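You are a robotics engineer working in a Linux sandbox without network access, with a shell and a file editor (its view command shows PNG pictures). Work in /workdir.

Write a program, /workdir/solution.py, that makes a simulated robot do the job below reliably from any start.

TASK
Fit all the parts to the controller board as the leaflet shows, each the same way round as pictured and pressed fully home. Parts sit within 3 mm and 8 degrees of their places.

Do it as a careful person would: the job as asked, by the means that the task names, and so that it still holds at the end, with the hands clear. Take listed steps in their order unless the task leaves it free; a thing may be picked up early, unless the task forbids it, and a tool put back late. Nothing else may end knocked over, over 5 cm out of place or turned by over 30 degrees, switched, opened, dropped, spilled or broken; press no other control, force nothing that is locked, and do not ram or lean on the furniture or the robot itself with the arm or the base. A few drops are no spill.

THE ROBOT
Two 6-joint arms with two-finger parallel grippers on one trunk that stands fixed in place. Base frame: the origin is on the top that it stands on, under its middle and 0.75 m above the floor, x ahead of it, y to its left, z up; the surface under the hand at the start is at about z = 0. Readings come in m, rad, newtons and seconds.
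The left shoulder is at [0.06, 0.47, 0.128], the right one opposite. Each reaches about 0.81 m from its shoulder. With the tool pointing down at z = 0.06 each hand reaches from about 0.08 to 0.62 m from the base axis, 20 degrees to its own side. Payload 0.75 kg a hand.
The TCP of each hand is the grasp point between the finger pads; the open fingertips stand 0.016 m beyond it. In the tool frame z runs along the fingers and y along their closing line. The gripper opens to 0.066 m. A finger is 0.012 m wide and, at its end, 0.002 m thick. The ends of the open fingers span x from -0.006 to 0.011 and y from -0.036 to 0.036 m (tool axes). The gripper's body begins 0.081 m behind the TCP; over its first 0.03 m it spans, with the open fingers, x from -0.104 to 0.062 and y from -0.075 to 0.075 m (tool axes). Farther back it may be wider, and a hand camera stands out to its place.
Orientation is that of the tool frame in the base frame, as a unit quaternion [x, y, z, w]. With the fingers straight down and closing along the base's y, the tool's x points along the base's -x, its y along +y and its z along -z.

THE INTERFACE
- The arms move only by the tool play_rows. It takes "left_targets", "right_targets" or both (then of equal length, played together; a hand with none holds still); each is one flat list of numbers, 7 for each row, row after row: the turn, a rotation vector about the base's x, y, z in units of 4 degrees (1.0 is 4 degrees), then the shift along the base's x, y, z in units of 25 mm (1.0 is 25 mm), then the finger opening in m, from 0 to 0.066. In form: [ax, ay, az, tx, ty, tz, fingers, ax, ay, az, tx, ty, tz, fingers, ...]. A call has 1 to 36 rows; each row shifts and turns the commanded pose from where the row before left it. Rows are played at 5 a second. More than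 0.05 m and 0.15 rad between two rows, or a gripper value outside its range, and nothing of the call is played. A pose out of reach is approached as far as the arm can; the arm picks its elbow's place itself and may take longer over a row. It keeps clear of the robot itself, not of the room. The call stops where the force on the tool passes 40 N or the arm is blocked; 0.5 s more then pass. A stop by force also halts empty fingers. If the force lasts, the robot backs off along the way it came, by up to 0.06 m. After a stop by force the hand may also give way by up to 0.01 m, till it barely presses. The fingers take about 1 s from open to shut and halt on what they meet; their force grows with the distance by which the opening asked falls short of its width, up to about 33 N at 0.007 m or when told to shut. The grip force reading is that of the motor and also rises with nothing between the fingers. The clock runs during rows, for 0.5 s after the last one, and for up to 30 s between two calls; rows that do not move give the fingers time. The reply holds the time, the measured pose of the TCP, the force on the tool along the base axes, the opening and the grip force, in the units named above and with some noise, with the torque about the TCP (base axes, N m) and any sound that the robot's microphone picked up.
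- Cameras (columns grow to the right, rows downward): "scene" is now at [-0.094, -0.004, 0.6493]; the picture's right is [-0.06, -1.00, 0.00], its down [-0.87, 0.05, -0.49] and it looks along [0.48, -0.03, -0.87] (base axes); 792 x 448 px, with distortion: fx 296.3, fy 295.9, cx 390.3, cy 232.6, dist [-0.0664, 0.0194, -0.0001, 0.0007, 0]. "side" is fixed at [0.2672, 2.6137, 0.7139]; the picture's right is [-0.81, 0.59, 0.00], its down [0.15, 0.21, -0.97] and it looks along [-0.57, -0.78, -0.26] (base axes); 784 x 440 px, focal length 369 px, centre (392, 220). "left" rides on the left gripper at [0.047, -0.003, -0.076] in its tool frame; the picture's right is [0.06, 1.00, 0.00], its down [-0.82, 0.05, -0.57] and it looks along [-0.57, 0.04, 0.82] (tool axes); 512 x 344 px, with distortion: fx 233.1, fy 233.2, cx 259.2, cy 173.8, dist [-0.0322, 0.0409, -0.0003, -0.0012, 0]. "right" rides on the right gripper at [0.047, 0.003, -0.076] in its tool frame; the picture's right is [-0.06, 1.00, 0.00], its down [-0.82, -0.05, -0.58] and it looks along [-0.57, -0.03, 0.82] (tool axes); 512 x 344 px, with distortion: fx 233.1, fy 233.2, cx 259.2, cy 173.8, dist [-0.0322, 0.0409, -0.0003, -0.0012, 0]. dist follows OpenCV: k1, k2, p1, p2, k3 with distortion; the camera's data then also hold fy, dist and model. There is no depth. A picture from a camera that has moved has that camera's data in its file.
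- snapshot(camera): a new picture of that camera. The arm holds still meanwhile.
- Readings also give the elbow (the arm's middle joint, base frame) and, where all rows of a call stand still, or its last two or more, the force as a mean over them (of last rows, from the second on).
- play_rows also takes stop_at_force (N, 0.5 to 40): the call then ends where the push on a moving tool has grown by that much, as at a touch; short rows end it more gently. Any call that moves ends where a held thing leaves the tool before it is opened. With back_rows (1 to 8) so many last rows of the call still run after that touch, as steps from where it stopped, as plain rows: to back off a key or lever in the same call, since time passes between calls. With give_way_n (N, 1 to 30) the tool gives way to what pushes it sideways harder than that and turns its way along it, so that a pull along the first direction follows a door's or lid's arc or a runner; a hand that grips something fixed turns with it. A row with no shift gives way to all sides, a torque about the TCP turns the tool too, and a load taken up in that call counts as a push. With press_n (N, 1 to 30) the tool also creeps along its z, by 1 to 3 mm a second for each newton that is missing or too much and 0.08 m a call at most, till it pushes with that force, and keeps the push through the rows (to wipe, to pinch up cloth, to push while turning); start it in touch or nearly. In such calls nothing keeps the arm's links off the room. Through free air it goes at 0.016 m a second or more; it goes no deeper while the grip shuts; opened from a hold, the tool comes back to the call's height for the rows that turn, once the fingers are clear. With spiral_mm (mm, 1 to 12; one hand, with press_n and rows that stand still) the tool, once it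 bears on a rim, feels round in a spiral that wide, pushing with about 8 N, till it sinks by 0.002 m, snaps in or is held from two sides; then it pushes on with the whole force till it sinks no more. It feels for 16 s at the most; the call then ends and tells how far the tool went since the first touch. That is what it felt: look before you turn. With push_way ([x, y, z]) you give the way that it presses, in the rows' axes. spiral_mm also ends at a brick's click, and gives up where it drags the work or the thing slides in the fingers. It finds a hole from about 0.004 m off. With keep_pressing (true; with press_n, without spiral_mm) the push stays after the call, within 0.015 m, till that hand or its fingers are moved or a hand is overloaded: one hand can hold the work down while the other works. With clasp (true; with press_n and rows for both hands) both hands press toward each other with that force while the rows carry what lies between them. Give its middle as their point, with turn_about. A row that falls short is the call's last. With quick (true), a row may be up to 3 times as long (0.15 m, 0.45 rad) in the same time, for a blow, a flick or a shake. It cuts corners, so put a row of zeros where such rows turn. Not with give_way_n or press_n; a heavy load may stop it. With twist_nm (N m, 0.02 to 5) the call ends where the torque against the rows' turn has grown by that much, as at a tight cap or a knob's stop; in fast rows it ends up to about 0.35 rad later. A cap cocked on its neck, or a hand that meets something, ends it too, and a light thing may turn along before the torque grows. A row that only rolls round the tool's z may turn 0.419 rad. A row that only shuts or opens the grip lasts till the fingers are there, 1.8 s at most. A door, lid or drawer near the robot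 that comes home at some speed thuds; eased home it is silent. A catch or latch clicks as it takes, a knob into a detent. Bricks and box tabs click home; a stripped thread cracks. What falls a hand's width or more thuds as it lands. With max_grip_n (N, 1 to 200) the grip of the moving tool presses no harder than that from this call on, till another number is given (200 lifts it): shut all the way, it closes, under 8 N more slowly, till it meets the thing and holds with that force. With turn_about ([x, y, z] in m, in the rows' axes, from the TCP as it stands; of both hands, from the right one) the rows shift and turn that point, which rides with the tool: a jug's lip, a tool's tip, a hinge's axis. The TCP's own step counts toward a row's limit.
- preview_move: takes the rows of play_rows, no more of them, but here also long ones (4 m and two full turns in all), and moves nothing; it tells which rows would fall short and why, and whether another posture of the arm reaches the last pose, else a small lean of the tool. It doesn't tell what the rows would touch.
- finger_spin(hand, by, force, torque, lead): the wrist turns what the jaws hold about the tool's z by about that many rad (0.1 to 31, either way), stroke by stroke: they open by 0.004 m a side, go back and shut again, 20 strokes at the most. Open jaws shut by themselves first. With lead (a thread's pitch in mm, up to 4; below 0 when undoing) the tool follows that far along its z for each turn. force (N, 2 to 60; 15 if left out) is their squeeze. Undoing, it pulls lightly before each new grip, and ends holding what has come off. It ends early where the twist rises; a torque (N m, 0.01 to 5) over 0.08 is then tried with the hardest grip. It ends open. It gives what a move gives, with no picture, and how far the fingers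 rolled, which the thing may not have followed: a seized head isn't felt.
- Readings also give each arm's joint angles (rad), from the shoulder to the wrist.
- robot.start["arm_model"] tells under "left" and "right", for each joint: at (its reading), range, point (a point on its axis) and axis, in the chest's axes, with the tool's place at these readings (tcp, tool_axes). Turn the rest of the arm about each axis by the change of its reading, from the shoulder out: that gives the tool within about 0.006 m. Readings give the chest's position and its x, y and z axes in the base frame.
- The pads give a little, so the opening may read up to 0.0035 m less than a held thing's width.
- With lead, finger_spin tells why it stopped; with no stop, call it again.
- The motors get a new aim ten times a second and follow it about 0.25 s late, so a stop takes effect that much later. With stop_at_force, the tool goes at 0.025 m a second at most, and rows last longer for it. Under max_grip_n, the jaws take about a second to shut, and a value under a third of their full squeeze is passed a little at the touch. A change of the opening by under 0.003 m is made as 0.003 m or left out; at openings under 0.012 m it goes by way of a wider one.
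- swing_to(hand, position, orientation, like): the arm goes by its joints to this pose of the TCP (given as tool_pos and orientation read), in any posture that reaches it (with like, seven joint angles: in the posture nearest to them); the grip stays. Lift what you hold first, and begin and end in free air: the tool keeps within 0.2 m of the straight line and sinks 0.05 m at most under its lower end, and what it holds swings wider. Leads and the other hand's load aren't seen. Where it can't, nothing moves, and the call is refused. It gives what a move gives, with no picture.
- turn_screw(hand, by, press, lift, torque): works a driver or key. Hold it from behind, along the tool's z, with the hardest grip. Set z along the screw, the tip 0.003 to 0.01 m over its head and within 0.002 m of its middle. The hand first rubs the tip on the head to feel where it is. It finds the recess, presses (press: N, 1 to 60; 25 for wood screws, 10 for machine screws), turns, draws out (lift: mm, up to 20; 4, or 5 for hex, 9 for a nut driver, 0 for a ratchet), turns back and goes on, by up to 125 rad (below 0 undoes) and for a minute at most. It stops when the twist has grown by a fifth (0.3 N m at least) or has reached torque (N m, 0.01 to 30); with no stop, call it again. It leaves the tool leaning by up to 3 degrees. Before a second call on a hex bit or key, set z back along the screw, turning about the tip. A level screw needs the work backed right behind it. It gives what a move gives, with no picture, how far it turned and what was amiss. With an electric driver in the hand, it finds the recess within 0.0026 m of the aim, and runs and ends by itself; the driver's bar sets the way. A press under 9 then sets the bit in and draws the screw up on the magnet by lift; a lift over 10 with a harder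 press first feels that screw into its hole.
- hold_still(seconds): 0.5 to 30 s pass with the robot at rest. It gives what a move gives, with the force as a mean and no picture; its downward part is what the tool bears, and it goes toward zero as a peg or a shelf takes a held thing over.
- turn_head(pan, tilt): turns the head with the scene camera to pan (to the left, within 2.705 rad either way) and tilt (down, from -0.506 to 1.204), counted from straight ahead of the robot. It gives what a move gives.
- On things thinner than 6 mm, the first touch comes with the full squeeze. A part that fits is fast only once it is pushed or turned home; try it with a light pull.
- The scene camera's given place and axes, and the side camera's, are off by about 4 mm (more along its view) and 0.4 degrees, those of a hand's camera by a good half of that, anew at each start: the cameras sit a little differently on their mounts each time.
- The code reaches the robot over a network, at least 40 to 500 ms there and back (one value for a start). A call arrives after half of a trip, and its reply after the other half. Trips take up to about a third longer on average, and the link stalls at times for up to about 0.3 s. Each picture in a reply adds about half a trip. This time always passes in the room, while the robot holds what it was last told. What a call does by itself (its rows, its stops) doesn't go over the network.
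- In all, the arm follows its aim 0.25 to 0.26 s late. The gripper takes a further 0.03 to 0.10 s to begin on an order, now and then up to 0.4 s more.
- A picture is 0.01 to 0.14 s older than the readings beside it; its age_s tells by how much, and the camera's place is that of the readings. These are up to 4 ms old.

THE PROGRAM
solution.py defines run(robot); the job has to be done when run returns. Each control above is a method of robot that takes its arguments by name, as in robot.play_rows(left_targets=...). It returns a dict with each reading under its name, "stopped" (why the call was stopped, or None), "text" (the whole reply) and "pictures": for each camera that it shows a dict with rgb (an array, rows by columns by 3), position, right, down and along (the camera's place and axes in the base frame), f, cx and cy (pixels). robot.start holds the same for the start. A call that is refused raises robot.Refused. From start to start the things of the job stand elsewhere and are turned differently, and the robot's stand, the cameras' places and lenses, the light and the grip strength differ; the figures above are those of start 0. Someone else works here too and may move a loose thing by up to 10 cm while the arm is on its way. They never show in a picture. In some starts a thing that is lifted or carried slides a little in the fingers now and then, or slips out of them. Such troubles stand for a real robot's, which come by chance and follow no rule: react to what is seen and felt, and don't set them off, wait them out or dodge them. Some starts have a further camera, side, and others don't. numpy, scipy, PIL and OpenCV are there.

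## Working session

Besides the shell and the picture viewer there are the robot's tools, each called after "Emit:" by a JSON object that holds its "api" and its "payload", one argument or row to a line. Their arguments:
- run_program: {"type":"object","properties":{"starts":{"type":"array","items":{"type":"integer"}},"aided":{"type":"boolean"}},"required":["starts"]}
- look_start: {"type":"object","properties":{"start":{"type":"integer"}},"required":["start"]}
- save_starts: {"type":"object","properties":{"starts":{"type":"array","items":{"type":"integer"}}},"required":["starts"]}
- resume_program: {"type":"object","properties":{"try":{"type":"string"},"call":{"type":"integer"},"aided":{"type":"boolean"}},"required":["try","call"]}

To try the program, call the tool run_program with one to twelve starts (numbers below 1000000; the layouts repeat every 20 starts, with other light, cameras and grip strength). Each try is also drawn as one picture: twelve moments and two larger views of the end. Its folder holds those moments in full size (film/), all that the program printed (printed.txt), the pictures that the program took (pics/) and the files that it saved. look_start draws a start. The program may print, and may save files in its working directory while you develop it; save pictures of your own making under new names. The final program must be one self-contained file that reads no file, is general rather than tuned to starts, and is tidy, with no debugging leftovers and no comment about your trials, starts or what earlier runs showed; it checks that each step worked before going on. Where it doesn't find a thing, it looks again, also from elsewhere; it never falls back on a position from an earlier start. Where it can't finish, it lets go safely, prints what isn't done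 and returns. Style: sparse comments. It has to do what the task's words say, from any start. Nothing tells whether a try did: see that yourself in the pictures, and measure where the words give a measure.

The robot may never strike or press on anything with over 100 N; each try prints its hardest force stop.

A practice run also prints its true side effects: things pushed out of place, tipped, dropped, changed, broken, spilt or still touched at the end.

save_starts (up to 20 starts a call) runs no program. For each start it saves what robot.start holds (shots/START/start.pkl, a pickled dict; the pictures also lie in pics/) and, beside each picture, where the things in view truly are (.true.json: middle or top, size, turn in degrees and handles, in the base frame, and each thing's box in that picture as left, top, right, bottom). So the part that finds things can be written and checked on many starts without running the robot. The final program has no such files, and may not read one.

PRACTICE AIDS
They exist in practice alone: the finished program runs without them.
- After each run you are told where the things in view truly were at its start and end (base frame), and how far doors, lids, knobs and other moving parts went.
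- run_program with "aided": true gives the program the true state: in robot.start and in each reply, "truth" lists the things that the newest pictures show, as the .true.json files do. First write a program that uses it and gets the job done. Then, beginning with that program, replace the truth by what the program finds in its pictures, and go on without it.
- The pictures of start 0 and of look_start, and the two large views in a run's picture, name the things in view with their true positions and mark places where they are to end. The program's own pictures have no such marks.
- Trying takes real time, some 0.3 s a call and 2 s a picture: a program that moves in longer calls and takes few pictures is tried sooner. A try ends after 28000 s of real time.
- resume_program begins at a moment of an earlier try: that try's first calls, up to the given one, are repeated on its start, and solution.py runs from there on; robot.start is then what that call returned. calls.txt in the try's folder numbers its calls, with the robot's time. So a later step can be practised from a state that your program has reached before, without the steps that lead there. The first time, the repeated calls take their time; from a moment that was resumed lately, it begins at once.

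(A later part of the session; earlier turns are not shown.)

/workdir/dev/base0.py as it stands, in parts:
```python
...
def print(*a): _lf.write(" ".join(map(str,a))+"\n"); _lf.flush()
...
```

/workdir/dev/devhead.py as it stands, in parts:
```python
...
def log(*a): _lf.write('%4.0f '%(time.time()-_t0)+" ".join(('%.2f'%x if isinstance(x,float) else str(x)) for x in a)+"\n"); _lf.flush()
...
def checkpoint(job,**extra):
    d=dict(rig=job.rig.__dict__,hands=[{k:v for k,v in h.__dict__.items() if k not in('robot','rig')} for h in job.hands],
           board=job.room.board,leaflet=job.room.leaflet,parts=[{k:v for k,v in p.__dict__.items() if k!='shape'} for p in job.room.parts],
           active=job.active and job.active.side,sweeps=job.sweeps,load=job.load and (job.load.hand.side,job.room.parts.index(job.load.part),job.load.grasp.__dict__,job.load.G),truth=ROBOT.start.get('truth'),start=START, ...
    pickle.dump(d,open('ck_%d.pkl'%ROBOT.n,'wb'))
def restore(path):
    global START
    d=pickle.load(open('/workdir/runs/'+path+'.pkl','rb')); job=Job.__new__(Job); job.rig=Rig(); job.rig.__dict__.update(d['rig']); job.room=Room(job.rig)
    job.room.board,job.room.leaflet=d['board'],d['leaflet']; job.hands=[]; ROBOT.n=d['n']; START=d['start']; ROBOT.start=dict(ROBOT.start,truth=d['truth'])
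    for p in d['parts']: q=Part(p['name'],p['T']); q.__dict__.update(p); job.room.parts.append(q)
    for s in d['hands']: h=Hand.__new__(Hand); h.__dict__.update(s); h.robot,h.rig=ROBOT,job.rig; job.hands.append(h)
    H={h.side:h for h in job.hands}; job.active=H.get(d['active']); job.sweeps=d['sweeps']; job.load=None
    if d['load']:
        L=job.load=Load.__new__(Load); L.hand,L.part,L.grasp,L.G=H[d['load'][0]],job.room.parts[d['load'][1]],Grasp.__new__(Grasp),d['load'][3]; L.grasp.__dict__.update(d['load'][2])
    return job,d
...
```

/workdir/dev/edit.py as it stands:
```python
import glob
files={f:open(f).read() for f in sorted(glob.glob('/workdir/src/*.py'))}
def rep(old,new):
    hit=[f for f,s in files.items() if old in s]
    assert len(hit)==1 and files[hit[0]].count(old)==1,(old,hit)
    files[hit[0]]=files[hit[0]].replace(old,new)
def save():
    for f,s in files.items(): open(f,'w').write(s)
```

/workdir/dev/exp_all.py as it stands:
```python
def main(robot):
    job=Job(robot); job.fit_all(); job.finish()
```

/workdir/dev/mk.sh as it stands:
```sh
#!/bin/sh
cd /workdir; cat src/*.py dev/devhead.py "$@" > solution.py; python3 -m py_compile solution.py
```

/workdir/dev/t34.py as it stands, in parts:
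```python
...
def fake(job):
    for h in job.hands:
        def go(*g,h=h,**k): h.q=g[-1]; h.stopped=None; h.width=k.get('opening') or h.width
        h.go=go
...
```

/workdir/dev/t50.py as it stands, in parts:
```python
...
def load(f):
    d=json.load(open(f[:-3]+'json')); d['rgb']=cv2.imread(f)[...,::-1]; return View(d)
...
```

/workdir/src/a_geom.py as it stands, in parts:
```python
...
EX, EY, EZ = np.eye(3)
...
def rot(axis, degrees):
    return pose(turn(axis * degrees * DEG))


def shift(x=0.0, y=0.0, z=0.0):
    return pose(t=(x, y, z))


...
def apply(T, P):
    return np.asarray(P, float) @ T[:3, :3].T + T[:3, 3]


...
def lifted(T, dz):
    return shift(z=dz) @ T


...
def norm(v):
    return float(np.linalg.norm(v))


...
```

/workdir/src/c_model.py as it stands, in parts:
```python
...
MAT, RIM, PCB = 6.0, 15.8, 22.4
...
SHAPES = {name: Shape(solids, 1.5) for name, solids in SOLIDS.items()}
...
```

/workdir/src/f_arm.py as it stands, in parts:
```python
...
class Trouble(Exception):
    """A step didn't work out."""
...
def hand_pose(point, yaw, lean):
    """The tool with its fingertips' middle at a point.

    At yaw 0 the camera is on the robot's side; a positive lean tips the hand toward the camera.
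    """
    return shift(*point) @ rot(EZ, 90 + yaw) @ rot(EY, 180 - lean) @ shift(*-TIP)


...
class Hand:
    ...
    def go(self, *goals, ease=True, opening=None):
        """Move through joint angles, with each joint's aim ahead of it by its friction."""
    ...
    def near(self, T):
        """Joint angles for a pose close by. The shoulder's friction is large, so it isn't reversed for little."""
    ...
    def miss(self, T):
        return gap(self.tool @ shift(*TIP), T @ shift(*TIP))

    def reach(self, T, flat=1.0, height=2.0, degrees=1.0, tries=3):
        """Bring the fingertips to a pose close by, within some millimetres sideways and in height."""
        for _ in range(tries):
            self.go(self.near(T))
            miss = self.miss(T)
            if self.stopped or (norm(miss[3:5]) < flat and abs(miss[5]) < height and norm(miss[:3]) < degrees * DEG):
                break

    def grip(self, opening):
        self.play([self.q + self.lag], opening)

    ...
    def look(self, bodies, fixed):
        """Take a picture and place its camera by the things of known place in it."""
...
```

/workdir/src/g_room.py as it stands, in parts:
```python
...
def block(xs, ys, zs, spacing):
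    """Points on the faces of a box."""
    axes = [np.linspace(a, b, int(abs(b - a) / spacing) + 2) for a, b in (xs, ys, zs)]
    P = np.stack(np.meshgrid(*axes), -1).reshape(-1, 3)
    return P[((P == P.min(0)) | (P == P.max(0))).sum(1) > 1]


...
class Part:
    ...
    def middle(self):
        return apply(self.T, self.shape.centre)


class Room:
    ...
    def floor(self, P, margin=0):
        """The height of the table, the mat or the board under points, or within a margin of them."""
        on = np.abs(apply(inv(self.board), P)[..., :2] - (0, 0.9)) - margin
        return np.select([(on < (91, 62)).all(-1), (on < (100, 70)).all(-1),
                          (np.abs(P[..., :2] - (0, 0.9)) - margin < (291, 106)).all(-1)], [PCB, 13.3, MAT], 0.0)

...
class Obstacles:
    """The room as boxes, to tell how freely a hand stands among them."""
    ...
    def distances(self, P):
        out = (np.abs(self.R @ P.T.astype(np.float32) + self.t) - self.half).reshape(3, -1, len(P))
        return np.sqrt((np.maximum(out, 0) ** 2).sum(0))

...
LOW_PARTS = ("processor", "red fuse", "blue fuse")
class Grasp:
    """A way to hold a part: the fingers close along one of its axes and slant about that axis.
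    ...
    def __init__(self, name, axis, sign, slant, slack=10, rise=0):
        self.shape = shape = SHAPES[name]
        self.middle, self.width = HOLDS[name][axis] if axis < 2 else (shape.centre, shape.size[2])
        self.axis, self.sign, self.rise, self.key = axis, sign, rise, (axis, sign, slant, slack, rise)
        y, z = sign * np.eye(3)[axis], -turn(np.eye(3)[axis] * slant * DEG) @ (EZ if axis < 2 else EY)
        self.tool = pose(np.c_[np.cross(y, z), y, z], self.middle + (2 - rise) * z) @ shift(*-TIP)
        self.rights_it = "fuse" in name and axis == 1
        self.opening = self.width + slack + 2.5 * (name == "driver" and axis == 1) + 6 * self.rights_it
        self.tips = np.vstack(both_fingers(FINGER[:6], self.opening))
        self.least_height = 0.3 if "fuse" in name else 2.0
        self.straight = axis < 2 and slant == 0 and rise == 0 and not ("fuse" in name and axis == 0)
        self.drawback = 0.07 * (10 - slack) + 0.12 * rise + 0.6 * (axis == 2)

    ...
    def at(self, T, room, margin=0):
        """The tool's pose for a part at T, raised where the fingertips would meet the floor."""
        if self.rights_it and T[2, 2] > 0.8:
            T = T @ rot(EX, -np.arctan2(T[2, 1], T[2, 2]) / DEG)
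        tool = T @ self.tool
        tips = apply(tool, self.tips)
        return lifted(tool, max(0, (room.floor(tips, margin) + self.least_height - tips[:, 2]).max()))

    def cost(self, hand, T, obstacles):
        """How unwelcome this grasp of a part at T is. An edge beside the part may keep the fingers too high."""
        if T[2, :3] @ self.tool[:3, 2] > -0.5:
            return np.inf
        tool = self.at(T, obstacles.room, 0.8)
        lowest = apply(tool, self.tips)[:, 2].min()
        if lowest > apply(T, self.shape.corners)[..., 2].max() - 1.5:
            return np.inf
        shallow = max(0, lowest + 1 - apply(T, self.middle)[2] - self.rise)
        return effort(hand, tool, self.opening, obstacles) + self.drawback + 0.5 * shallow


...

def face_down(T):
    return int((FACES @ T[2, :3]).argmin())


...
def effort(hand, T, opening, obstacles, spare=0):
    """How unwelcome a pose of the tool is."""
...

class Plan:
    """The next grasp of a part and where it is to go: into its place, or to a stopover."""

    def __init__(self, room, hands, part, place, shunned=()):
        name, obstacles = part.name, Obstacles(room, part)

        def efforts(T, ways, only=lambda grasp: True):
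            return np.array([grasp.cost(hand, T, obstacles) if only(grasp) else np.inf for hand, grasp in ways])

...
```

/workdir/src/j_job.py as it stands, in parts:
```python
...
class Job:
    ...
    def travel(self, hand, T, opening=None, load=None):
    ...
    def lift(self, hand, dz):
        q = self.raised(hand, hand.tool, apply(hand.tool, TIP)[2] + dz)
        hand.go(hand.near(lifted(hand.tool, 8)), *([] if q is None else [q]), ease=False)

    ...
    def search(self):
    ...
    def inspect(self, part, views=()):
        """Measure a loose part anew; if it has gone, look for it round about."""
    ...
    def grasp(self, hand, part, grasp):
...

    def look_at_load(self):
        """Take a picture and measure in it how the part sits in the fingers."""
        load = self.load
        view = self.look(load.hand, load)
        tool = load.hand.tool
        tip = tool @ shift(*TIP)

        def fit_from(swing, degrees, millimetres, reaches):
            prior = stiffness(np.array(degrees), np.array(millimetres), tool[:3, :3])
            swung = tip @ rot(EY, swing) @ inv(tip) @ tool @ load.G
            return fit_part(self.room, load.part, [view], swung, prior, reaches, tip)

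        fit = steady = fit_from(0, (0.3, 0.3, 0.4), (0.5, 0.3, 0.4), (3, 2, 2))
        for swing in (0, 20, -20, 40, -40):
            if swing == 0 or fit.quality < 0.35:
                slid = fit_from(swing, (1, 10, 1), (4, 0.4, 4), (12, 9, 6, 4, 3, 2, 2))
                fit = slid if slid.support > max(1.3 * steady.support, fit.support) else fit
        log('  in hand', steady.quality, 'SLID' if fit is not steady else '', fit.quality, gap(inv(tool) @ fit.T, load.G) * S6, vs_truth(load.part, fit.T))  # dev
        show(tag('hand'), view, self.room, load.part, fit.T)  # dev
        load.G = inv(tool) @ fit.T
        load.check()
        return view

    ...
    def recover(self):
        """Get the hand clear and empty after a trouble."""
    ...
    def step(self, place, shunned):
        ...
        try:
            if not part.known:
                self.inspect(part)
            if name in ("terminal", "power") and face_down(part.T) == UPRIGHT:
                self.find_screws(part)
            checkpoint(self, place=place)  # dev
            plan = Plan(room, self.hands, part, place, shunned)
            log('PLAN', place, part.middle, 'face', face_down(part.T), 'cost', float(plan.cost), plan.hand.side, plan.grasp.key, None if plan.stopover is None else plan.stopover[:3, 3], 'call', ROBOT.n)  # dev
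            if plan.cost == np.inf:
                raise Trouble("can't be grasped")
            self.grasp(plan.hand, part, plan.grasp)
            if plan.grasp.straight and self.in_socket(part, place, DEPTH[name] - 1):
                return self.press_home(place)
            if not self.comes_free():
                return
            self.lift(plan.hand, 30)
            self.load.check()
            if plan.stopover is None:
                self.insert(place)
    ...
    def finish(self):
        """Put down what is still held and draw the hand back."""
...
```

```bash
cd /workdir; sh dev/mk.sh dev/exp_all.py; cat dev/t44.py; head -20 dev/t34.py; ls runs/039_start42/ck_4[2-5]*
```

```text
from t34 import *
import re
lib.log=lambda *a:None
cv2.setNumThreads(1)
SH={'processor module':'processor','driver module':'driver','plug-in relay':'relay','blade fuse':'fuse','terminal plug':'terminal','power plug':'power','speed knob':'knob'}
POS={}; LEAF=[]
for s in range(20):
    t=json.load(open(f'/workdir/shots/{s}/pics/000_scene.true.json'))
    if not isinstance(t,list): t=t['things']
    kit=[x for x in t if x['name']=='controller kit board'][0]
    for x in t:
        X=-(x['centre'][1]-kit['centre'][1])*1000; Y=(x['centre'][0]-kit['centre'][0])*1000
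        if x['name'] in SH: POS.setdefault(SH[x['name']],[]).append((X,Y))
FACE=dict(processor=[5,5,5,4,4,2,3],driver=[2,3,3,3,4,4,0,1,5],relay=[2,3,3,3,0,1,4],fuse=[2,3],terminal=[2,3,3,3,0,1,4],power=[0,1,0,1,2,3,4],knob=[5,5,4,0])
CK=[min(glob.glob(r+'/ck_*.pkl'),key=lambda s:int(s.split('_')[-1][:-4]))[14:-4] for r in sorted(glob.glob('/workdir/runs/03[12]_start*'))]
def make(seed):
    rng=np.random.default_rng(seed); job,d=restore(CK[seed%len(CK)]); fake(job); room=job.room; room.parts=[]
    room.leaflet=shift(rng.uniform(-130,100),rng.uniform(231,292))@rot(EZ,rng.uniform(-11,6))@shift(0,-96)@SHEET_LEAN
    for name,_,_ in PLACES:
        k=name.split()[-1]; sh=SHAPES[name]
        while True:
            xy=np.array(POS[k][rng.integers(len(POS[k]))])+rng.uniform(-18,18,2)
            if k=='knob': xy=np.array([rng.uniform(-180,180),rng.uniform(-125,-80)])
            T=shift(*xy,room.floor(np.r_[xy,0]))@rot(EZ,rng.uniform(0,360))@resting(name,rng.choice(FACE[k]))
            P=apply(T,block(*zip(sh.low,sh.high),3)); P[:,2]=np.maximum(P[:,2],6.5)
            if T[2,3]<20+12 and room.floor(np.r_[xy,0])<7 and Obstacles(room).distances(P)[2:].min()>0.3 and all(norm(p.middle[:2]-xy)>(30 if rng.random()>.1 else 20) for p in room.parts): break
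        room.parts.append(Part(name,T))
    return job
def sim(seed,verbose=False):
    job=make(seed); room=job.room; steps=0
    for place in PLACES:
        for n in range(7):
            loose=[p for p in room.parts if p.name==place[0] and not p.place]
            part=min(loose,key=lambda p:400*p.troubles-1000*p.handled+norm(p.middle[:2]-place[1:]))
            pl=Plan(room,job.hands,part,place); h=pl.hand; steps+=1
            info=(seed,place[0],part.middle.round(0),'face',face_down(part.T),'yaw %.0f'%heading(part.T[:3,0 if abs(part.T[2,0])<.7 else 1]),'cost %.1f'%pl.cost,h.side,pl.grasp.key)
            if verbose: print(*info)
            if pl.cost==np.inf: print('INF',*info,flush=True); part.troubles+=1; 
            if pl.cost==np.inf and len(loose)>part.troubles: continue
            if pl.cost==np.inf: room.parts.remove(part); break
            first=effort(h,pl.grasp.at(part.T,room),pl.grasp.opening,Obstacles(room,part))
            if first>1.6: print('tight %.1f'%first,*info,flush=True)
            goal=pl.stopover if pl.stopover is not None else seat(place)
            try:
                job.travel(h,lifted(pl.grasp.at(part.T,room),30),pl.grasp.opening); h.q=h.angles(pl.grasp.at(part.T,room)); h.width=pl.grasp.width; L=Load(h,part,pl.grasp); job.lift(h,30)
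                job.travel(h,lifted(goal,25+5*(pl.stopover is None))@inv(L.G),load=L); h.q=h.angles(goal@inv(L.G)); h.width=pl.grasp.opening; part.T=goal; job.lift(h,38)
            except Trouble as e: print('TROUBLE',e,*info,flush=True); part.T=goal
            part.handled=True
            if pl.stopover is None: part.place=place; break
        else: print('LOOP',*info,flush=True)
    print('done',seed,steps,'%.0f'%time.process_time(),flush=True)
if __name__=='__main__':
    for seed in range(int(sys.argv[1]),int(sys.argv[2])): sim(seed)
from lib import *
import lib; lib.log=print; lib.S6=np.array([57.3]*3+[1]*3)
def restore(path):
    d=pickle.load(open('/workdir/runs/'+path+'.pkl','rb')); job=Job.__new__(Job); job.rig=Rig(); job.rig.__dict__.update(d['rig']); job.room=Room(job.rig)
    job.room.board,job.room.leaflet=d['board'],d['leaflet']; job.hands=[]
    for p in d['parts']: q=Part(p['name'],p['T']); q.__dict__.update(p); job.room.parts.append(q)
    for s in d['hands']: h=Hand.__new__(Hand); h.__dict__.update(s); h.rig=job.rig; job.hands.append(h)
    job.active={h.side:h for h in job.hands}.get(d['active']); job.sweeps=1; job.load=None; return job,d
def fake(job):
    for h in job.hands:
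        def go(*g,h=h,**k): h.q=g[-1]; h.stopped=None; h.width=k.get('opening') or h.width
        h.go=go
if __name__=='__main__':
  import os,random
  random.seed(1); fs=glob.glob('/workdir/runs/030_start12/ck_*.pkl')+[f for f in glob.glob('/workdir/runs/030_start9/ck_*.pkl') if int(f.split('_')[-1][:-4])<620]
  for f in fs:
    job,d=restore(f[14:-4])
    if d['load']: continue
    fake(job); place=d['place']; part=min([p for p in job.room.parts if p.name==place[0] and not p.place],key=lambda p:norm(p.middle[:2]-place[1:])-1000*p.handled)
    pl=Plan(job.room,job.hands,part,place); h=pl.hand
runs/039_start42/ck_423.pkl
runs/039_start42/ck_437.pkl
runs/039_start42/ck_448.pkl
```

```bash
cd /workdir; sed -i "s/if k not in('robot','rig')/if k not in('robot','rig','first_views')/; s/h.robot,h.rig=ROBOT,job.rig;/h.robot,h.rig=ROBOT,job.rig; h.first_views=[0]*8;/" dev/devhead.py; sed -i "s/h.rig=job.rig; job.hands/h.rig=job.rig; h.first_views=[0]*8; job.hands/" dev/t34.py; sh dev/mk.sh dev/exp_all.py; cd dev; cat lib.py | head -20; export OMP_NUM_THREADS=1; cat > t54.py <<'E'
from t34 import *
job,d=restore('039_start42/ck_423'); fake(job); place=d['place']; part=[p for p in job.room.parts if p.name==place[0]][0]
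sh=[]
for _ in range(4):
    t=time.process_time(); pl=Plan(job.room,job.hands,part,place,sh); sh.append((pl.hand.side,pl.grasp.key))
    print(part.middle,pl.cost,sh[-1],apply(pl.grasp.at(part.T,job.room),pl.grasp.tips)[:,2].min(),None if pl.stopover is None else pl.stopover[:3,3],time.process_time()-t)
E
python3 t54.py; (timeout 500 python3 t44.py 0 4 > t44a.out 2>&1 &  timeout 500 python3 t44.py 4 8 > t44b.out 2>&1; wait); cat t44a.out t44b.out | cut -c1-200
```

```text
import sys,pickle,glob,time,json; sys.path.insert(0,'/workdir/dev')
for f in sorted(glob.glob('/workdir/src/*.py')): exec(compile(open(f).read(),f,'exec'))
from mont import mont
np.set_printoptions(precision=2,suppress=True,linewidth=170)
def tp(r,h): return pose(Rotation.from_quat(r[h+'_orientation']).as_matrix(),np.array(r[h+'_tool_pos'])*1000)
def overlay(v,bodies,chosen,s=2,crop=None,mask=False,gamma=1):
    im=(255*(cv2.resize(v.rgb,None,fx=s,fy=s,interpolation=cv2.INTER_CUBIC).clip(0,255)/255)**gamma).astype(np.uint8)[...,::-1].copy()
    if mask: im[cv2.resize(v.clear,None,fx=s,fy=s,interpolation=cv2.INTER_NEAREST)==0,2]=160
    if chosen:
        E=Edges(v,bodies,chosen,learn=True,most=3000)
        if E.count:
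            tg,w=E.match(E.P,2); uv=v.project(E.P); w=w*np.exp(-(tg-np.sum(uv*E.normal,1))**2)
            for i,u in enumerate(uv): cv2.circle(im,tuple(((u+.5)*s*16-8).astype(int)),12,(0,255,255) if w[i]>.15 else (255,0,255),-1,cv2.LINE_AA,4)
    if crop is not None:
        u=(v.project(np.array(crop[0],float))+.5)*s; im=cv2.getRectSubPix(im,(int(crop[1]*s),)*2,tuple(map(float,u)))
    return im[::-1,::-1]
FM=pickle.load(open('/workdir/dev/finger.pkl','rb'))[3]
def replay(run,pics,verbose=True,opening=66):
    """pics: list of (hand,picture); returns located views"""
    st={h:json.load(open(f'{run}/pics/000_{h}.json')) for h in FM}
[-308.21  -13.83    2.32] 2.788179739658502 ('left', (0, 1, -132, 10, 0)) 0.3000000000000007 [   3.53 -149.45    2.37] 2.6642031580000003
[-308.21  -13.83    2.32] 2.851580968691673 ('left', (0, -1, -114, 10, 0)) 2.3087158643339905 [   2.45 -153.47    2.37] 3.4217981820000003
[-308.21  -13.83    2.32] 2.853567983777017 ('left', (0, 1, -114, 10, 0)) 2.3087158643339905 [   2.45 -153.47    2.37] 3.3969494300000003
[-308.21  -13.83    2.32] 3.1388406811178076 ('left', (0, 1, -66, 5, 0)) 0.3000000000000007 [   7.56 -150.53    2.37] 3.3950174549999996
done 0 36 127
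done 1 33 232
done 2 35 340
done 3 35 460
INF 4 red fuse [-142.  113.    2.] face 2 yaw 138 cost inf left (0, -1, -20, 10, 0)
done 4 33 110
INF 5 blue fuse [-275.  110.    2.] face 3 yaw 55 cost inf left (0, -1, -20, 10, 0)
done 5 37 259
done 6 33 364
done 7 33 471
```

```bash
cd /workdir/dev; export OMP_NUM_THREADS=1; cat > t55.py <<'E'
from t34 import *
import re
lib.log=lambda *a:None
n=0
for r in sorted(glob.glob('/workdir/runs/03[129]_start*')):
    for l in open(r+'/log.txt'):
        m=re.search(r"PLAN \('([a-z ]+)'.*?\) \[(.*?)\] face (\d) cost (\S+) (\w+) (\(.*?\)).* call (\d+)",l)
        if not m: continue
        try: job,d=restore(r[14:]+'/ck_'+m[7])
        except Exception as e: continue
        if d['load']: continue
        mid=np.array(m[2].split(),float); part=min(job.room.parts,key=lambda p:norm(p.middle-mid)); h=[h for h in job.hands if h.side==m[5]][0]
        g=Grasp(part.name,*eval(m[6])); ob=Obstacles(job.room,part); n+=1
        old=effort(h,g.at(part.T,job.room),g.opening,ob)+g.drawback; new=g.cost(h,part.T,ob)
        if new>old+.05:
            fake(job); pl=Plan(job.room,job.hands,part,d['place'])
            print(r[14:],m[7],part.name,mid,'face',m[3],m[6],'old %.2f new %.2f'%(old,new),'total',m[4],'-> %.2f'%pl.cost,pl.grasp.key,'low %.1f'%apply(pl.grasp.at(part.T,job.room),pl.grasp.tips)[:,2].min(),flush=True)
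print(n)
E
timeout 550 python3 t55.py
```

```text
031_start0 582 terminal [304.4  74.7   6.9] face 3 (0, -1, -48, 10, 0) old 0.11 new 1.10 total 1.30 -> 2.14 (0, -1, -48, 5, 0) low 2.2
031_start1 448 blue fuse [-296.7   90.1    4.6] face 3 (0, 1, -90, 10, 0) old 0.01 new 0.59 total 2.27 -> 2.34 (0, -1, -114, 10, 0) low 0.8
031_start16 588 terminal [306.2 -51.6   7. ] face 3 (0, 1, -48, 10, 0) old 0.28 new 1.21 total 1.45 -> 2.38 (0, 1, -48, 10, 0) low 8.0
031_start2 400 red fuse [-308.6  -13.7    2.1] face 3 (0, 1, -90, 10, 0) old 0.00 new inf total 2.30 -> 2.79 (0, 1, -132, 10, 0) low 0.3
031_start2 414 red fuse [-308.7  -13.6    2.4] face 3 (0, -1, -90, 10, 0) old 0.00 new inf total 2.35 -> 2.80 (0, 1, -132, 10, 0) low 0.3
031_start2 425 red fuse [-306.8  -12.1    2. ] face 3 (0, -1, -114, 10, 0) old 0.03 new inf total 2.36 -> 3.48 (0, 1, -132, 5, 0) low 0.3
032_start24 525 terminal [307.6  88.4   6.4] face 3 (0, 1, -90, 10, 0) old 0.00 new 1.27 total 2.24 -> 3.20 (0, 1, -90, 10, 4) low 8.5
032_start25 614 terminal [306.1  72.5   6.8] face 3 (0, -1, -42, 10, 0) old 0.14 new 1.20 total 1.25 -> 2.21 (0, -1, -48, 10, 4) low 8.0
032_start37 631 power [301.4  42.1   5.1] face 0 (1, 1, -48, 10, 0) old 0.13 new 2.07 total 1.30 -> 2.26 (1, 1, -48, 10, 4) low 8.0
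039_start42 423 red fuse [-308.2  -13.8    2.3] face 3 (0, 1, -90, 10, 0) old 0.00 new inf total 2.30 -> 2.79 (0, 1, -132, 10, 0) low 0.3
039_start42 437 red fuse [-308.7  -14.1    2.4] face 3 (0, -1, -90, 10, 0) old 0.00 new inf total 2.35 -> 2.81 (0, -1, -114, 10, 0) low 2.3
039_start42 448 red fuse [-305.7  -11.6    2. ] face 3 (0, -1, -114, 10, 0) old 0.03 new inf total 2.36 -> 3.54 (2, -1, -20, 10, 0) low 0.3
039_start45 581 terminal [306.3  72.5   6.6] face 3 (0, -1, -42, 10, 0) old 0.15 new 1.27 total 1.25 -> 2.21 (0, -1, -48, 10, 4) low 8.0
039_start55 693 power [298.7  45.9   5.2] face 0 (1, 1, -90, 10, 0) old 0.00 new 1.89 total 2.24 -> 3.20 (1, 1, -90, 10, 4) low 8.0
039_start57 692 power [301.4  42.1   5.2] face 0 (1, 1, -48, 10, 0) old 0.13 new 2.05 total 1.30 -> 2.26 (1, 1, -48, 10, 4) low 8.0
1081
```

```bash
cd /workdir/dev; python3 - <<'E'
from edit import *
rep('''        if lowest > apply(T, self.shape.corners)[..., 2].max() - 1.5:
            return np.inf
        shallow = max(0, lowest + 1 - apply(T, self.middle)[2] - self.rise)
        return effort(hand, tool, self.opening, obstacles) + self.drawback + 0.5 * shallow
''','''        top = apply(T, self.middle)[2] + 2.5 if self.name in LOW_PARTS else highest(SHAPES[self.name], T)
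        if lowest > top - 1.5:
            return np.inf
        return effort(hand, tool, self.opening, obstacles) + self.drawback + 0.5 * max(0, lowest + 3.5 - top)
''')
rep('''        self.shape = shape = SHAPES[name]
''','''        shape = SHAPES[name]
''')
rep('self.axis, self.sign, self.rise, self.key = axis, sign, rise, (axis','self.name, self.axis, self.sign, self.key = name, axis, sign, (axis')
rep('''def face_down(T):''','''def highest(shape, T):
    return apply(T, shape.corners)[..., 2].max()


def face_down(T):''')
rep('''class Plan:''','''def way_out(room, obstacles, part):
    """The level shift that brings a part farthest from what is round it, or None if it is hemmed in."""
    level = room.floor(part.middle)
    P = apply(part.T, block(*zip(part.shape.low, part.shape.high), 4))
    P[:, 2] = level + 5

    def freedom(way):
        gaps = [obstacles.distances(P + t * way)[1 + (level >= MAT):].min() for t in (0.25, 0.5, 0.75, 1)]
        return np.minimum(gaps, 15).sum() * (min(gaps[1:]) > 0) * (room.floor(P + way) == level).all()

    way = max((apply(rot(EZ, yaw), 20 * EX) for yaw in range(0, 360, 15)), key=freedom)
    return way if freedom(way) > 0 else None


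class Plan:''')
rep('''    def look_at_load(self):''','''    def drag(self, part):
        """Pull a part into the open with the shut fingertips on its top; tells if there was a way."""
        room, obstacles = self.room, Obstacles(self.room, part)
        way, top = way_out(room, obstacles, part), np.r_[part.middle[:2], highest(part.shape, part.T)]
        if way is None or apply(part.T, part.shape.corners)[..., 2].min() > room.floor(part.middle) + 2:
            return False
        options = [(hand, hand_pose(top, yaw, 0)) for hand in self.hands for yaw in range(0, 360, 30)]
        costs = [effort(hand, T, 0, obstacles) + effort(hand, shift(*way) @ T, 0, obstacles) for hand, T in options]
        if min(costs) == np.inf:
            return False
        hand, T = options[np.argmin(costs)]
        self.travel(hand, lifted(T, 30), 30)
        self.look(hand)
        hand.grip(0)
        hand.reach(lifted(T, 8), 1.5, 3, 2)
        part.known = False
        hand.go(*(hand.near(shift(*t * way) @ lifted(T, -2.5)) for t in (0, 0.25, 0.5, 0.75, 1)), ease=False)
        log('  drag', way, hand.miss(shift(*way) @ T)[3:], hand.force)  # dev
        part.T = shift(*way) @ part.T
        self.lift(hand, 35)
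        return True

    def look_at_load(self):''')
rep('''            if plan.cost == np.inf:
                raise Trouble("can't be grasped")
''','''            if (plan.cost == np.inf or len(shunned) > 3) and self.drag(part):
                return shunned.clear()
            if plan.cost == np.inf:
                raise Trouble("can't be grasped")
''')
save()
E
cat > exp_drag.py <<'E'
def main(robot):
    job=Job(robot)
    job.search()
    for name in ('red fuse','blue fuse','terminal','driver','power','processor','relay','knob'):
        part=min([p for p in job.room.parts if p.name==name],key=lambda p:Obstacles(job.room,p).distances(p.middle[None])[2:].min())
        was=part.middle
        try:
            ok=job.drag(part); exp=part.middle
            if ok: job.inspect(part)
            log('DRAG',name,ok,'face',face_down(part.T),'from',was,'expected',exp,'found',part.middle)
        except Trouble as t: log('TROUBLE',t); job.recover()
    job.finish()
E
cd ..; sh dev/mk.sh dev/exp_drag.py; cd dev; OMP_NUM_THREADS=1 timeout 500 python3 t55.py
```

```text
031_start1 448 blue fuse [-296.7   90.1    4.6] face 3 (0, 1, -90, 10, 0) old 0.01 new 0.59 total 2.27 -> 2.34 (0, -1, -114, 10, 0) low 0.8
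031_start2 400 red fuse [-308.6  -13.7    2.1] face 3 (0, 1, -90, 10, 0) old 0.00 new inf total 2.30 -> 2.79 (0, 1, -132, 10, 0) low 0.3
031_start2 414 red fuse [-308.7  -13.6    2.4] face 3 (0, -1, -90, 10, 0) old 0.00 new inf total 2.35 -> 2.80 (0, 1, -132, 10, 0) low 0.3
031_start2 425 red fuse [-306.8  -12.1    2. ] face 3 (0, -1, -114, 10, 0) old 0.03 new inf total 2.36 -> 3.48 (0, 1, -132, 5, 0) low 0.3
032_start37 631 power [301.4  42.1   5.1] face 0 (1, 1, -48, 10, 0) old 0.13 new 0.57 total 1.30 -> 1.74 (1, 1, -48, 10, 0) low 8.0
039_start42 423 red fuse [-308.2  -13.8    2.3] face 3 (0, 1, -90, 10, 0) old 0.00 new inf total 2.30 -> 2.79 (0, 1, -132, 10, 0) low 0.3
039_start42 437 red fuse [-308.7  -14.1    2.4] face 3 (0, -1, -90, 10, 0) old 0.00 new inf total 2.35 -> 2.81 (0, -1, -114, 10, 0) low 2.3
039_start42 448 red fuse [-305.7  -11.6    2. ] face 3 (0, -1, -114, 10, 0) old 0.03 new inf total 2.36 -> 3.54 (2, -1, -20, 10, 0) low 0.3
039_start55 693 power [298.7  45.9   5.2] face 0 (1, 1, -90, 10, 0) old 0.00 new 0.39 total 2.24 -> 2.63 (1, 1, -90, 10, 0) low 8.0
039_start57 692 power [301.4  42.1   5.2] face 0 (1, 1, -48, 10, 0) old 0.13 new 0.56 total 1.30 -> 1.73 (1, 1, -48, 10, 0) low 8.0
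1081
```

Emit:
{"api": "run_program", "payload": {
  "starts": [302,21],
  "aided": true
}}

```text
start 302: the program ran to its end; ended at 534 s after 211 calls; force stops 2, the hardest at 40 N; side effects: none; picture: runs/042_start302/film.png
truly, at the start (base frame, m): processor module middle [0.346, 0.26, 0.008], turned 118.0 degrees; driver module middle [0.426, 0.07, 0.014], turned 163.0 degrees; driver module middle [0.276, 0.255, 0.008], turned 42.0 degrees; driver module middle [0.453, -0.049, 0.012], turned 96.0 degrees; plug-in relay middle [0.335, 0.068, 0.014], turned 24.0 degrees; plug-in relay middle [0.279, -0.212, 0.014], turned 103.0 degrees; blade fuse middle [0.31, 0.238, 0.002], turned -52.0 degrees; blade fuse middle [0.405, 0.206, 0.008], turned 108.0 degrees; terminal plug middle [0.302, -0.331, 0.013], turned 1.0 degrees; terminal plug middle [0.423, -0.239, 0.013], turned 104.0 degrees; terminal plug middle [0.364, -0.242, 0.013], turned 9.0 degrees; power plug middle [0.39, -0.201, 0.012], turned 163.0 degrees; speed knob middle [0.244, -0.248, 0.014], turned 104.0 degrees; controller board middle [0.325, -0.07, 0.023], turned -90.0 degrees; controller kit board middle [0.325, -0.07, 0.008], turned -90.0 degrees; controller leaflet middle [0.556, -0.064, 0.133], turned -91.0 degrees
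truly, at the end (base frame, m): processor module middle [0.363, 0.261, 0.008], turned 117.0 degrees; driver module middle [0.426, 0.07, 0.014], turned 163.0 degrees; driver module middle [0.276, 0.255, 0.008], turned 42.0 degrees; driver module middle [0.416, -0.189, 0.016], turned -22.0 degrees; plug-in relay middle [0.335, 0.068, 0.014], turned 24.0 degrees; plug-in relay middle [0.278, -0.211, 0.014], turned 102.0 degrees; blade fuse middle [0.315, 0.254, 0.002], turned -52.0 degrees; blade fuse middle [0.413, 0.196, 0.008], turned 109.0 degrees; terminal plug middle [0.302, -0.331, 0.013], turned 1.0 degrees; terminal plug middle [0.423, -0.239, 0.013], turned 104.0 degrees; terminal plug middle [0.359, -0.255, 0.013], turned 12.0 degrees; power plug middle [0.404, -0.202, 0.012], turned 152.0 degrees; speed knob middle [0.243, -0.266, 0.014], turned 171.0 degrees; test lead middle [0.204, 0.437, 0.009]; test lead middle [0.288, 0.437, 0.009]; test lead middle [0.372, 0.438, 0.009]

start 21: the program ran to its end; ended at 537 s after 193 calls; force stops 0; side effects: none; picture: runs/042_start21/film.png
truly, at the start (base frame, m): processor module middle [0.407, 0.166, 0.014], turned -83.0 degrees; driver module middle [0.321, 0.124, 0.014], turned 90.0 degrees; driver module middle [0.349, -0.22, 0.014], turned -119.0 degrees; driver module middle [0.347, 0.192, 0.014], turned -102.0 degrees; plug-in relay middle [0.42, -0.065, 0.014], turned 157.0 degrees; plug-in relay middle [0.283, -0.353, 0.014], turned -1.0 degrees; blade fuse middle [0.352, 0.232, 0.002], turned 164.0 degrees; blade fuse middle [0.414, 0.226, 0.005], turned -166.0 degrees; terminal plug middle [0.422, -0.18, 0.013], turned -138.0 degrees; terminal plug middle [0.279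, -0.194, 0.013], turned 62.0 degrees; terminal plug middle [0.301, -0.386, 0.007], turned -5.0 degrees; power plug middle [0.393, -0.377, 0.006], turned 153.0 degrees; speed knob middle [0.221, -0.195, 0.014], turned -123.0 degrees; controller board middle [0.325, -0.07, 0.023], turned -90.0 degrees; controller kit board middle [0.325, -0.07, 0.008], turned -90.0 degrees; controller leaflet middle [0.593, -0.167, 0.133], turned -94.0 degrees
truly, at the end (base frame, m): processor module middle [0.409, 0.169, 0.014], turned -84.0 degrees; driver module middle [0.321, 0.124, 0.014], turned 96.0 degrees; driver module middle [0.349, -0.22, 0.014], turned -119.0 degrees; driver module middle [0.346, 0.192, 0.014], turned -102.0 degrees; plug-in relay middle [0.42, -0.066, 0.014], turned 157.0 degrees; plug-in relay middle [0.283, -0.353, 0.014], turned -1.0 degrees; blade fuse middle [0.352, 0.243, 0.002], turned 164.0 degrees; blade fuse middle [0.412, 0.235, 0.002], turned -161.0 degrees; terminal plug middle [0.422, -0.18, 0.013], turned -138.0 degrees; terminal plug middle [0.279, -0.194, 0.013], turned 62.0 degrees; terminal plug middle [0.302, -0.403, 0.007], turned -5.0 degrees; power plug middle [0.392, -0.391, 0.006], turned 153.0 degrees; speed knob middle [0.23, -0.208, 0.014], turned -154.0 degrees; test lead middle [0.204, 0.437, 0.009]; test lead middle [0.288, 0.437, 0.009]; test lead middle [0.372, 0.438, 0.009]
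```

```bash
cd /workdir; for d in runs/042_*; do echo == $d; grep -E "drag|DRAG|TROUBLE|STOP|mount" $d/log.txt | cut -c1-210; done
```

```text
== runs/042_start21
   4   mount right [-0.1  0.   0.1  4.8  3.4 -1.9]
   9   mount right [-0.   0.   0.1  4.8  3.5 -1.9]
  12   mount right [-0.1  0.   0.1  4.8  3.4 -1.9]
  16   mount right [-0.1 -0.   0.1  4.8  3.3 -1.9]
  20   mount right [-0.1 -0.   0.1  4.8  3.4 -1.9]
  25   mount right [-0.1 -0.   0.1  4.8  3.4 -1.9]
  27   mount right [-0.1  0.   0.1  4.8  3.4 -1.9]
  50   mount left [-0.2  0.1  0.1 -3.6  1.3  2.3]
  54   mount left [-0.2  0.1  0.1 -3.6  1.3  2.3]
  59   mount left [-0.2  0.   0.1 -3.6  1.3  2.4]
  62   mount left [-0.2  0.   0.1 -3.6  1.3  2.4]
  65   mount left [-0.3  0.   0.1 -3.6  1.2  2.4]
  68   mount left [-0.3  0.   0.1 -3.6  1.2  2.4]
  71   mount left [-0.3  0.   0.1 -3.6  1.2  2.4]
 340   drag [-20.   0.   0.] [ 4.8  1.1 -0.4] [8.  7.4 0.1]
 352 DRAG red fuse True face 3 from [-302.    28.5    2.1] expected [-322.    28.5    2.1] found [-313.5   28.3    2.3]
 364   drag [-20.   0.   0.] [ 1.6 -0.2 -3.1] [ 7.5 11.9 -2.1]
 375 DRAG blue fuse True face 3 from [-296.3   90.1    4.3] expected [-316.3   90.1    4.3] found [-304.8   88.5    1.7]
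 388   drag [20.  0.  0.] [-5.3  1.8  0. ] [-5.3  6.8  4.5]
 404 DRAG terminal True face 3 from [316.6 -22.7   6.8] expected [336.6 -22.7   6.8] found [333.9 -21.3   6.6]
 422   drag [-17.3 -10.    0. ] [-1.   1.8  0.2] [7.7 5.  1.2]
 441 DRAG driver True face 2 from [-194.7   -3.3   13.6] expected [-212.   -13.3   13.6] found [-200.1   -3.3   13.4]
 463   drag [20.  0.  0.] [-4.   1.6  0.3] [-4.2 10.2 -0.3]
 476 DRAG power True face 0 from [307.6  68.9   5. ] expected [327.6  68.9   5. ] found [321.4  68.1   5.7]
 498   drag [-17.3  10.    0. ] [ 1.2 -0.4 -1.5] [ 9.1 10.6 -2.5]
 515 DRAG processor True face 5 from [-237.3   83.4   13.6] expected [-254.6   93.4   13.6] found [-240.5   85.5   13.6]
 533   drag [19.3 -5.2  0. ] [1.6 2.4 1.1] [-14.4  14.   -2. ]
 549 DRAG relay True face 3 from [-4.9 96.5 14.3] expected [14.4 91.3 14.3] found [-3.9 96.3 14.3]
 564   drag [17.3 10.   0. ] [ 0.8  0.  -1.7] [-5.5  3.9  0.1]
 579 DRAG knob True face 0 from [ 125.2 -103.1   14.5] expected [142.6 -93.1  14.5] found [139.2 -94.1  13.9]
== runs/042_start302
   4   mount right [ 0.2 -0.   0.2 -1.7 -2.1 -3. ]
   8   mount right [ 0.2 -0.   0.2 -1.7 -2.1 -3. ]
  11   mount right [ 0.2  0.   0.2 -1.7 -2.  -3. ]
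  14   mount right [ 0.2  0.   0.1 -1.7 -2.1 -3. ]
  17   mount right [ 0.2  0.   0.2 -1.7 -2.1 -3. ]
  20   mount right [ 0.2  0.   0.2 -1.7 -2.1 -3. ]
  22   mount right [ 0.2  0.   0.2 -1.7 -2.1 -3. ]
  41   mount left [-0.1 -0.1  0.2  1.7 -1.6 -2.9]
  45   mount left [-0.1 -0.   0.2  1.6 -1.7 -2.9]
  49   mount left [-0.2 -0.1  0.1  1.6 -1.7 -2.8]
  51   mount left [-0.2 -0.1  0.1  1.6 -1.7 -2.8]
  54   mount left [-0.2 -0.1  0.1  1.6 -1.7 -2.8]
  56   mount left [-0.2 -0.1  0.1  1.6 -1.7 -2.8]
  59   mount left [-0.2 -0.1  0.1  1.6 -1.7 -2.8]
 313   drag [-19.3   5.2   0. ] [ 3.3 -0.4  0.2] [7.4 6.8 0.6]
 325 DRAG red fuse True face 3 from [-308.9  -13.6    2.1] expected [-328.2   -8.4    2.1] found [-324.3   -9.1    1.7]
 336   drag [17.3 10.   0. ] [-4.9  0.  -0.4] [-11.6 -11.1   8. ]
 349 DRAG blue fuse True face 3 from [-276.8   81.     8.3] expected [-259.5   91.     8.3] found [-266.1   89.7    8.3]
 361   drag [19.3 -5.2  0. ] [-6.7  0.9  2. ] [-9.3  8.5  3.4]
 373 DRAG terminal True face 3 from [172.6  39.9  12.7] expected [192.   34.7  12.7] found [185.6  34.8  12.7]
 386   drag [-17.3 -10.    0. ] [ 4.2  4.3 -3.6] [ 17.8 -14.1   1.1]
 507 TROUBLE has gone
 538       call 167 play_rows STOP stopped in row 5 (right hand): the force on the tool passed its limit at 40 N (the readings are from after the stop); the commanded pose is now the measured one
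 543       call 168 play_rows STOP stopped in row 8 (right hand): the force on the tool passed its limit at 40 N (the readings are from after the stop); the commanded pose is now the measured one
 543   drag [ 0. 20.  0.] [-9.9 -7.8 19.4] [-7.1  9.   4. ]
 574 DRAG power True face 0 from [131.7  66.8  11.5] expected [131.7  86.8  11.5] found [132.   79.9  11.9]
 590   drag [-5.2 19.3  0. ] [ 5.5 -3.1  0.6] [ -3.9 -10.7   8.6]
 605 DRAG processor True face 5 from [-330.1   22.4    7.6] expected [-335.3   41.7    7.6] found [-330.4   39.6    6.8]
 621   drag [-14.1 -14.1   0. ] [1.2 9.1 3.1] [3.8 0.9 9.7]
 631 DRAG relay True face 3 from [142.8 -45.6  14.1] expected [128.7 -59.8  14.1] found [141.8 -46.   14.3]
 646   drag [20.  0.  0.] [-0.1  4.1  1.3] [-4.   7.2  5.8]
 656 DRAG knob True face 0 from [179.1 -80.4  14.6] expected [199.1 -80.4  14.6] found [196.8 -81.7  13.9]
```

```bash
cd /workdir; sed -n '/DRAG terminal/,/DRAG power/p' runs/042_start302/log.txt | cut -c1-200; python3 - <<'E'
import cv2,glob,os,numpy as np,json
run='042_start302'
calls=[l.split() for l in open(f'runs/{run}/calls.txt')]; sn=[int(c[0]) for c in calls if c[-1]=='snapshot']
fs=sorted([f for f in glob.glob(f'runs/{run}/pics/*.png') if not os.path.basename(f).startswith('000')],key=lambda f:int(os.path.basename(f).split('_')[0]))
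ims=[]
for n,f in zip(sn,fs):
    if 138<=n<=175:
        d=json.load(open(f[:-3]+'json')); print(n,f,d['position'],d['along'])
        im=cv2.imread(f)[::-1,::-1].copy(); cv2.putText(im,str(n)+os.path.basename(f),(5,20),0,.6,(0,0,255),2); ims.append(im)
ims=ims[:12]
while len(ims)%4: ims.append(ims[0]*0)
cv2.imwrite('v/a.png',np.vstack([np.hstack(ims[i:i+4]) for i in range(0,len(ims),4)]))
E
```

```text
 373 DRAG terminal True face 3 from [172.6  39.9  12.7] expected [192.   34.7  12.7] found [185.6  34.8  12.7]
 386   drag [-17.3 -10.    0. ] [ 4.2  4.3 -3.6] [ 17.8 -14.1   1.1]
 410   examine ['driver'] [-38.5 119.2  11.8] 2 driver q 0.17 share 0.14 face 5 | err [ 16.3  21.3 -25.8] yaw -90/-79 tilt 23/153
 433   examine ['driver'] [-30.7 128.2  15.2] 3 driver q 0.18 share 0.23 face 5 | err [-23.3  16.  -29.9] yaw -5/3 tilt 12/154
 458   examine ['driver'] [-42.3 135.9  16.1] 4 driver q 0.16 share 0.09 face 5 | err [93.1 37.8 -0.5] yaw 3/-107 tilt 9/95
 484   examine ['driver'] [-39. 126.  13.] 2 driver q 0.06 share -0.09 face 0 | err [ 22.8  45.8 -19.8] yaw 135/7 tilt 86/152
 507   examine ['driver'] [-69. 108.  13.] 2 driver q 0.07 share -0.33 face 0 | err [82.9 20.5  1.6] yaw 172/-107 tilt 86/95
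 507 TROUBLE has gone
 538       call 167 play_rows STOP stopped in row 5 (right hand): the force on the tool passed its limit at 40 N (the readings are from after the stop); the commanded pose is now the measured one
 543       call 168 play_rows STOP stopped in row 8 (right hand): the force on the tool passed its limit at 40 N (the readings are from after the stop); the commanded pose is now the measured one
 543   drag [ 0. 20.  0.] [-9.9 -7.8 19.4] [-7.1  9.   4. ]
 560   examine ['power'] [131.7  86.8  11.5] 2 power q 0.17 share 0.57 face 4 | err [1.8 1.9 2.4] yaw 121/-119 tilt 176/90
 574   examine ['power'] [132.8  81.8  14.4] 3 power q 0.35 share 0.62 face 0 | err [ 0.   0.  -0.1] yaw -25/-118 tilt 90/90
 574 DRAG power True face 0 from [131.7  66.8  11.5] expected [131.7  86.8  11.5] found [132.   79.9  11.9]
141 runs/042_start302/pics/171_right.png [0.3945, -0.1121, 0.1124] [0.4585, 0.7132, -0.5302]
143 runs/042_start302/pics/174_right.png [0.3602, 0.0211, 0.1104] [0.7454, -0.4761, -0.4665]
145 runs/042_start302/pics/176_right.png [0.4025, -0.1204, 0.1183] [0.4494, 0.7253, -0.5216]
148 runs/042_start302/pics/180_left.png [0.3753, 0.0173, 0.1023] [0.7632, -0.3381, -0.5506]
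150 runs/042_start302/pics/182_left.png [0.4035, 0.0531, 0.1201] [0.4829, -0.7054, -0.5188]
153 runs/042_start302/pics/186_right.png [0.3622, -0.0748, 0.1032] [0.7581, 0.3986, -0.5163]
155 runs/042_start302/pics/188_right.png [0.3466, -0.0466, 0.1133] [0.7675, 0.4048, -0.4971]
158 runs/042_start302/pics/191_left.png [0.3789, 0.0854, 0.1038] [0.4633, -0.6927, -0.5527]
163 runs/042_start302/pics/197_right.png [0.367, -0.2357, 0.1309] [0.3074, 0.459, -0.8335]
171 runs/042_start302/pics/205_right.png [0.4084, -0.2942, 0.1133] [0.0192, 0.8619, -0.5067]
173 runs/042_start302/pics/208_right.png [0.315, -0.1988, 0.1127] [0.8701, -0.0375, -0.4913]
175 runs/042_start302/pics/210_right.png [0.4079, -0.1063, 0.1136] [-0.0199, -0.8808, -0.4731]
```

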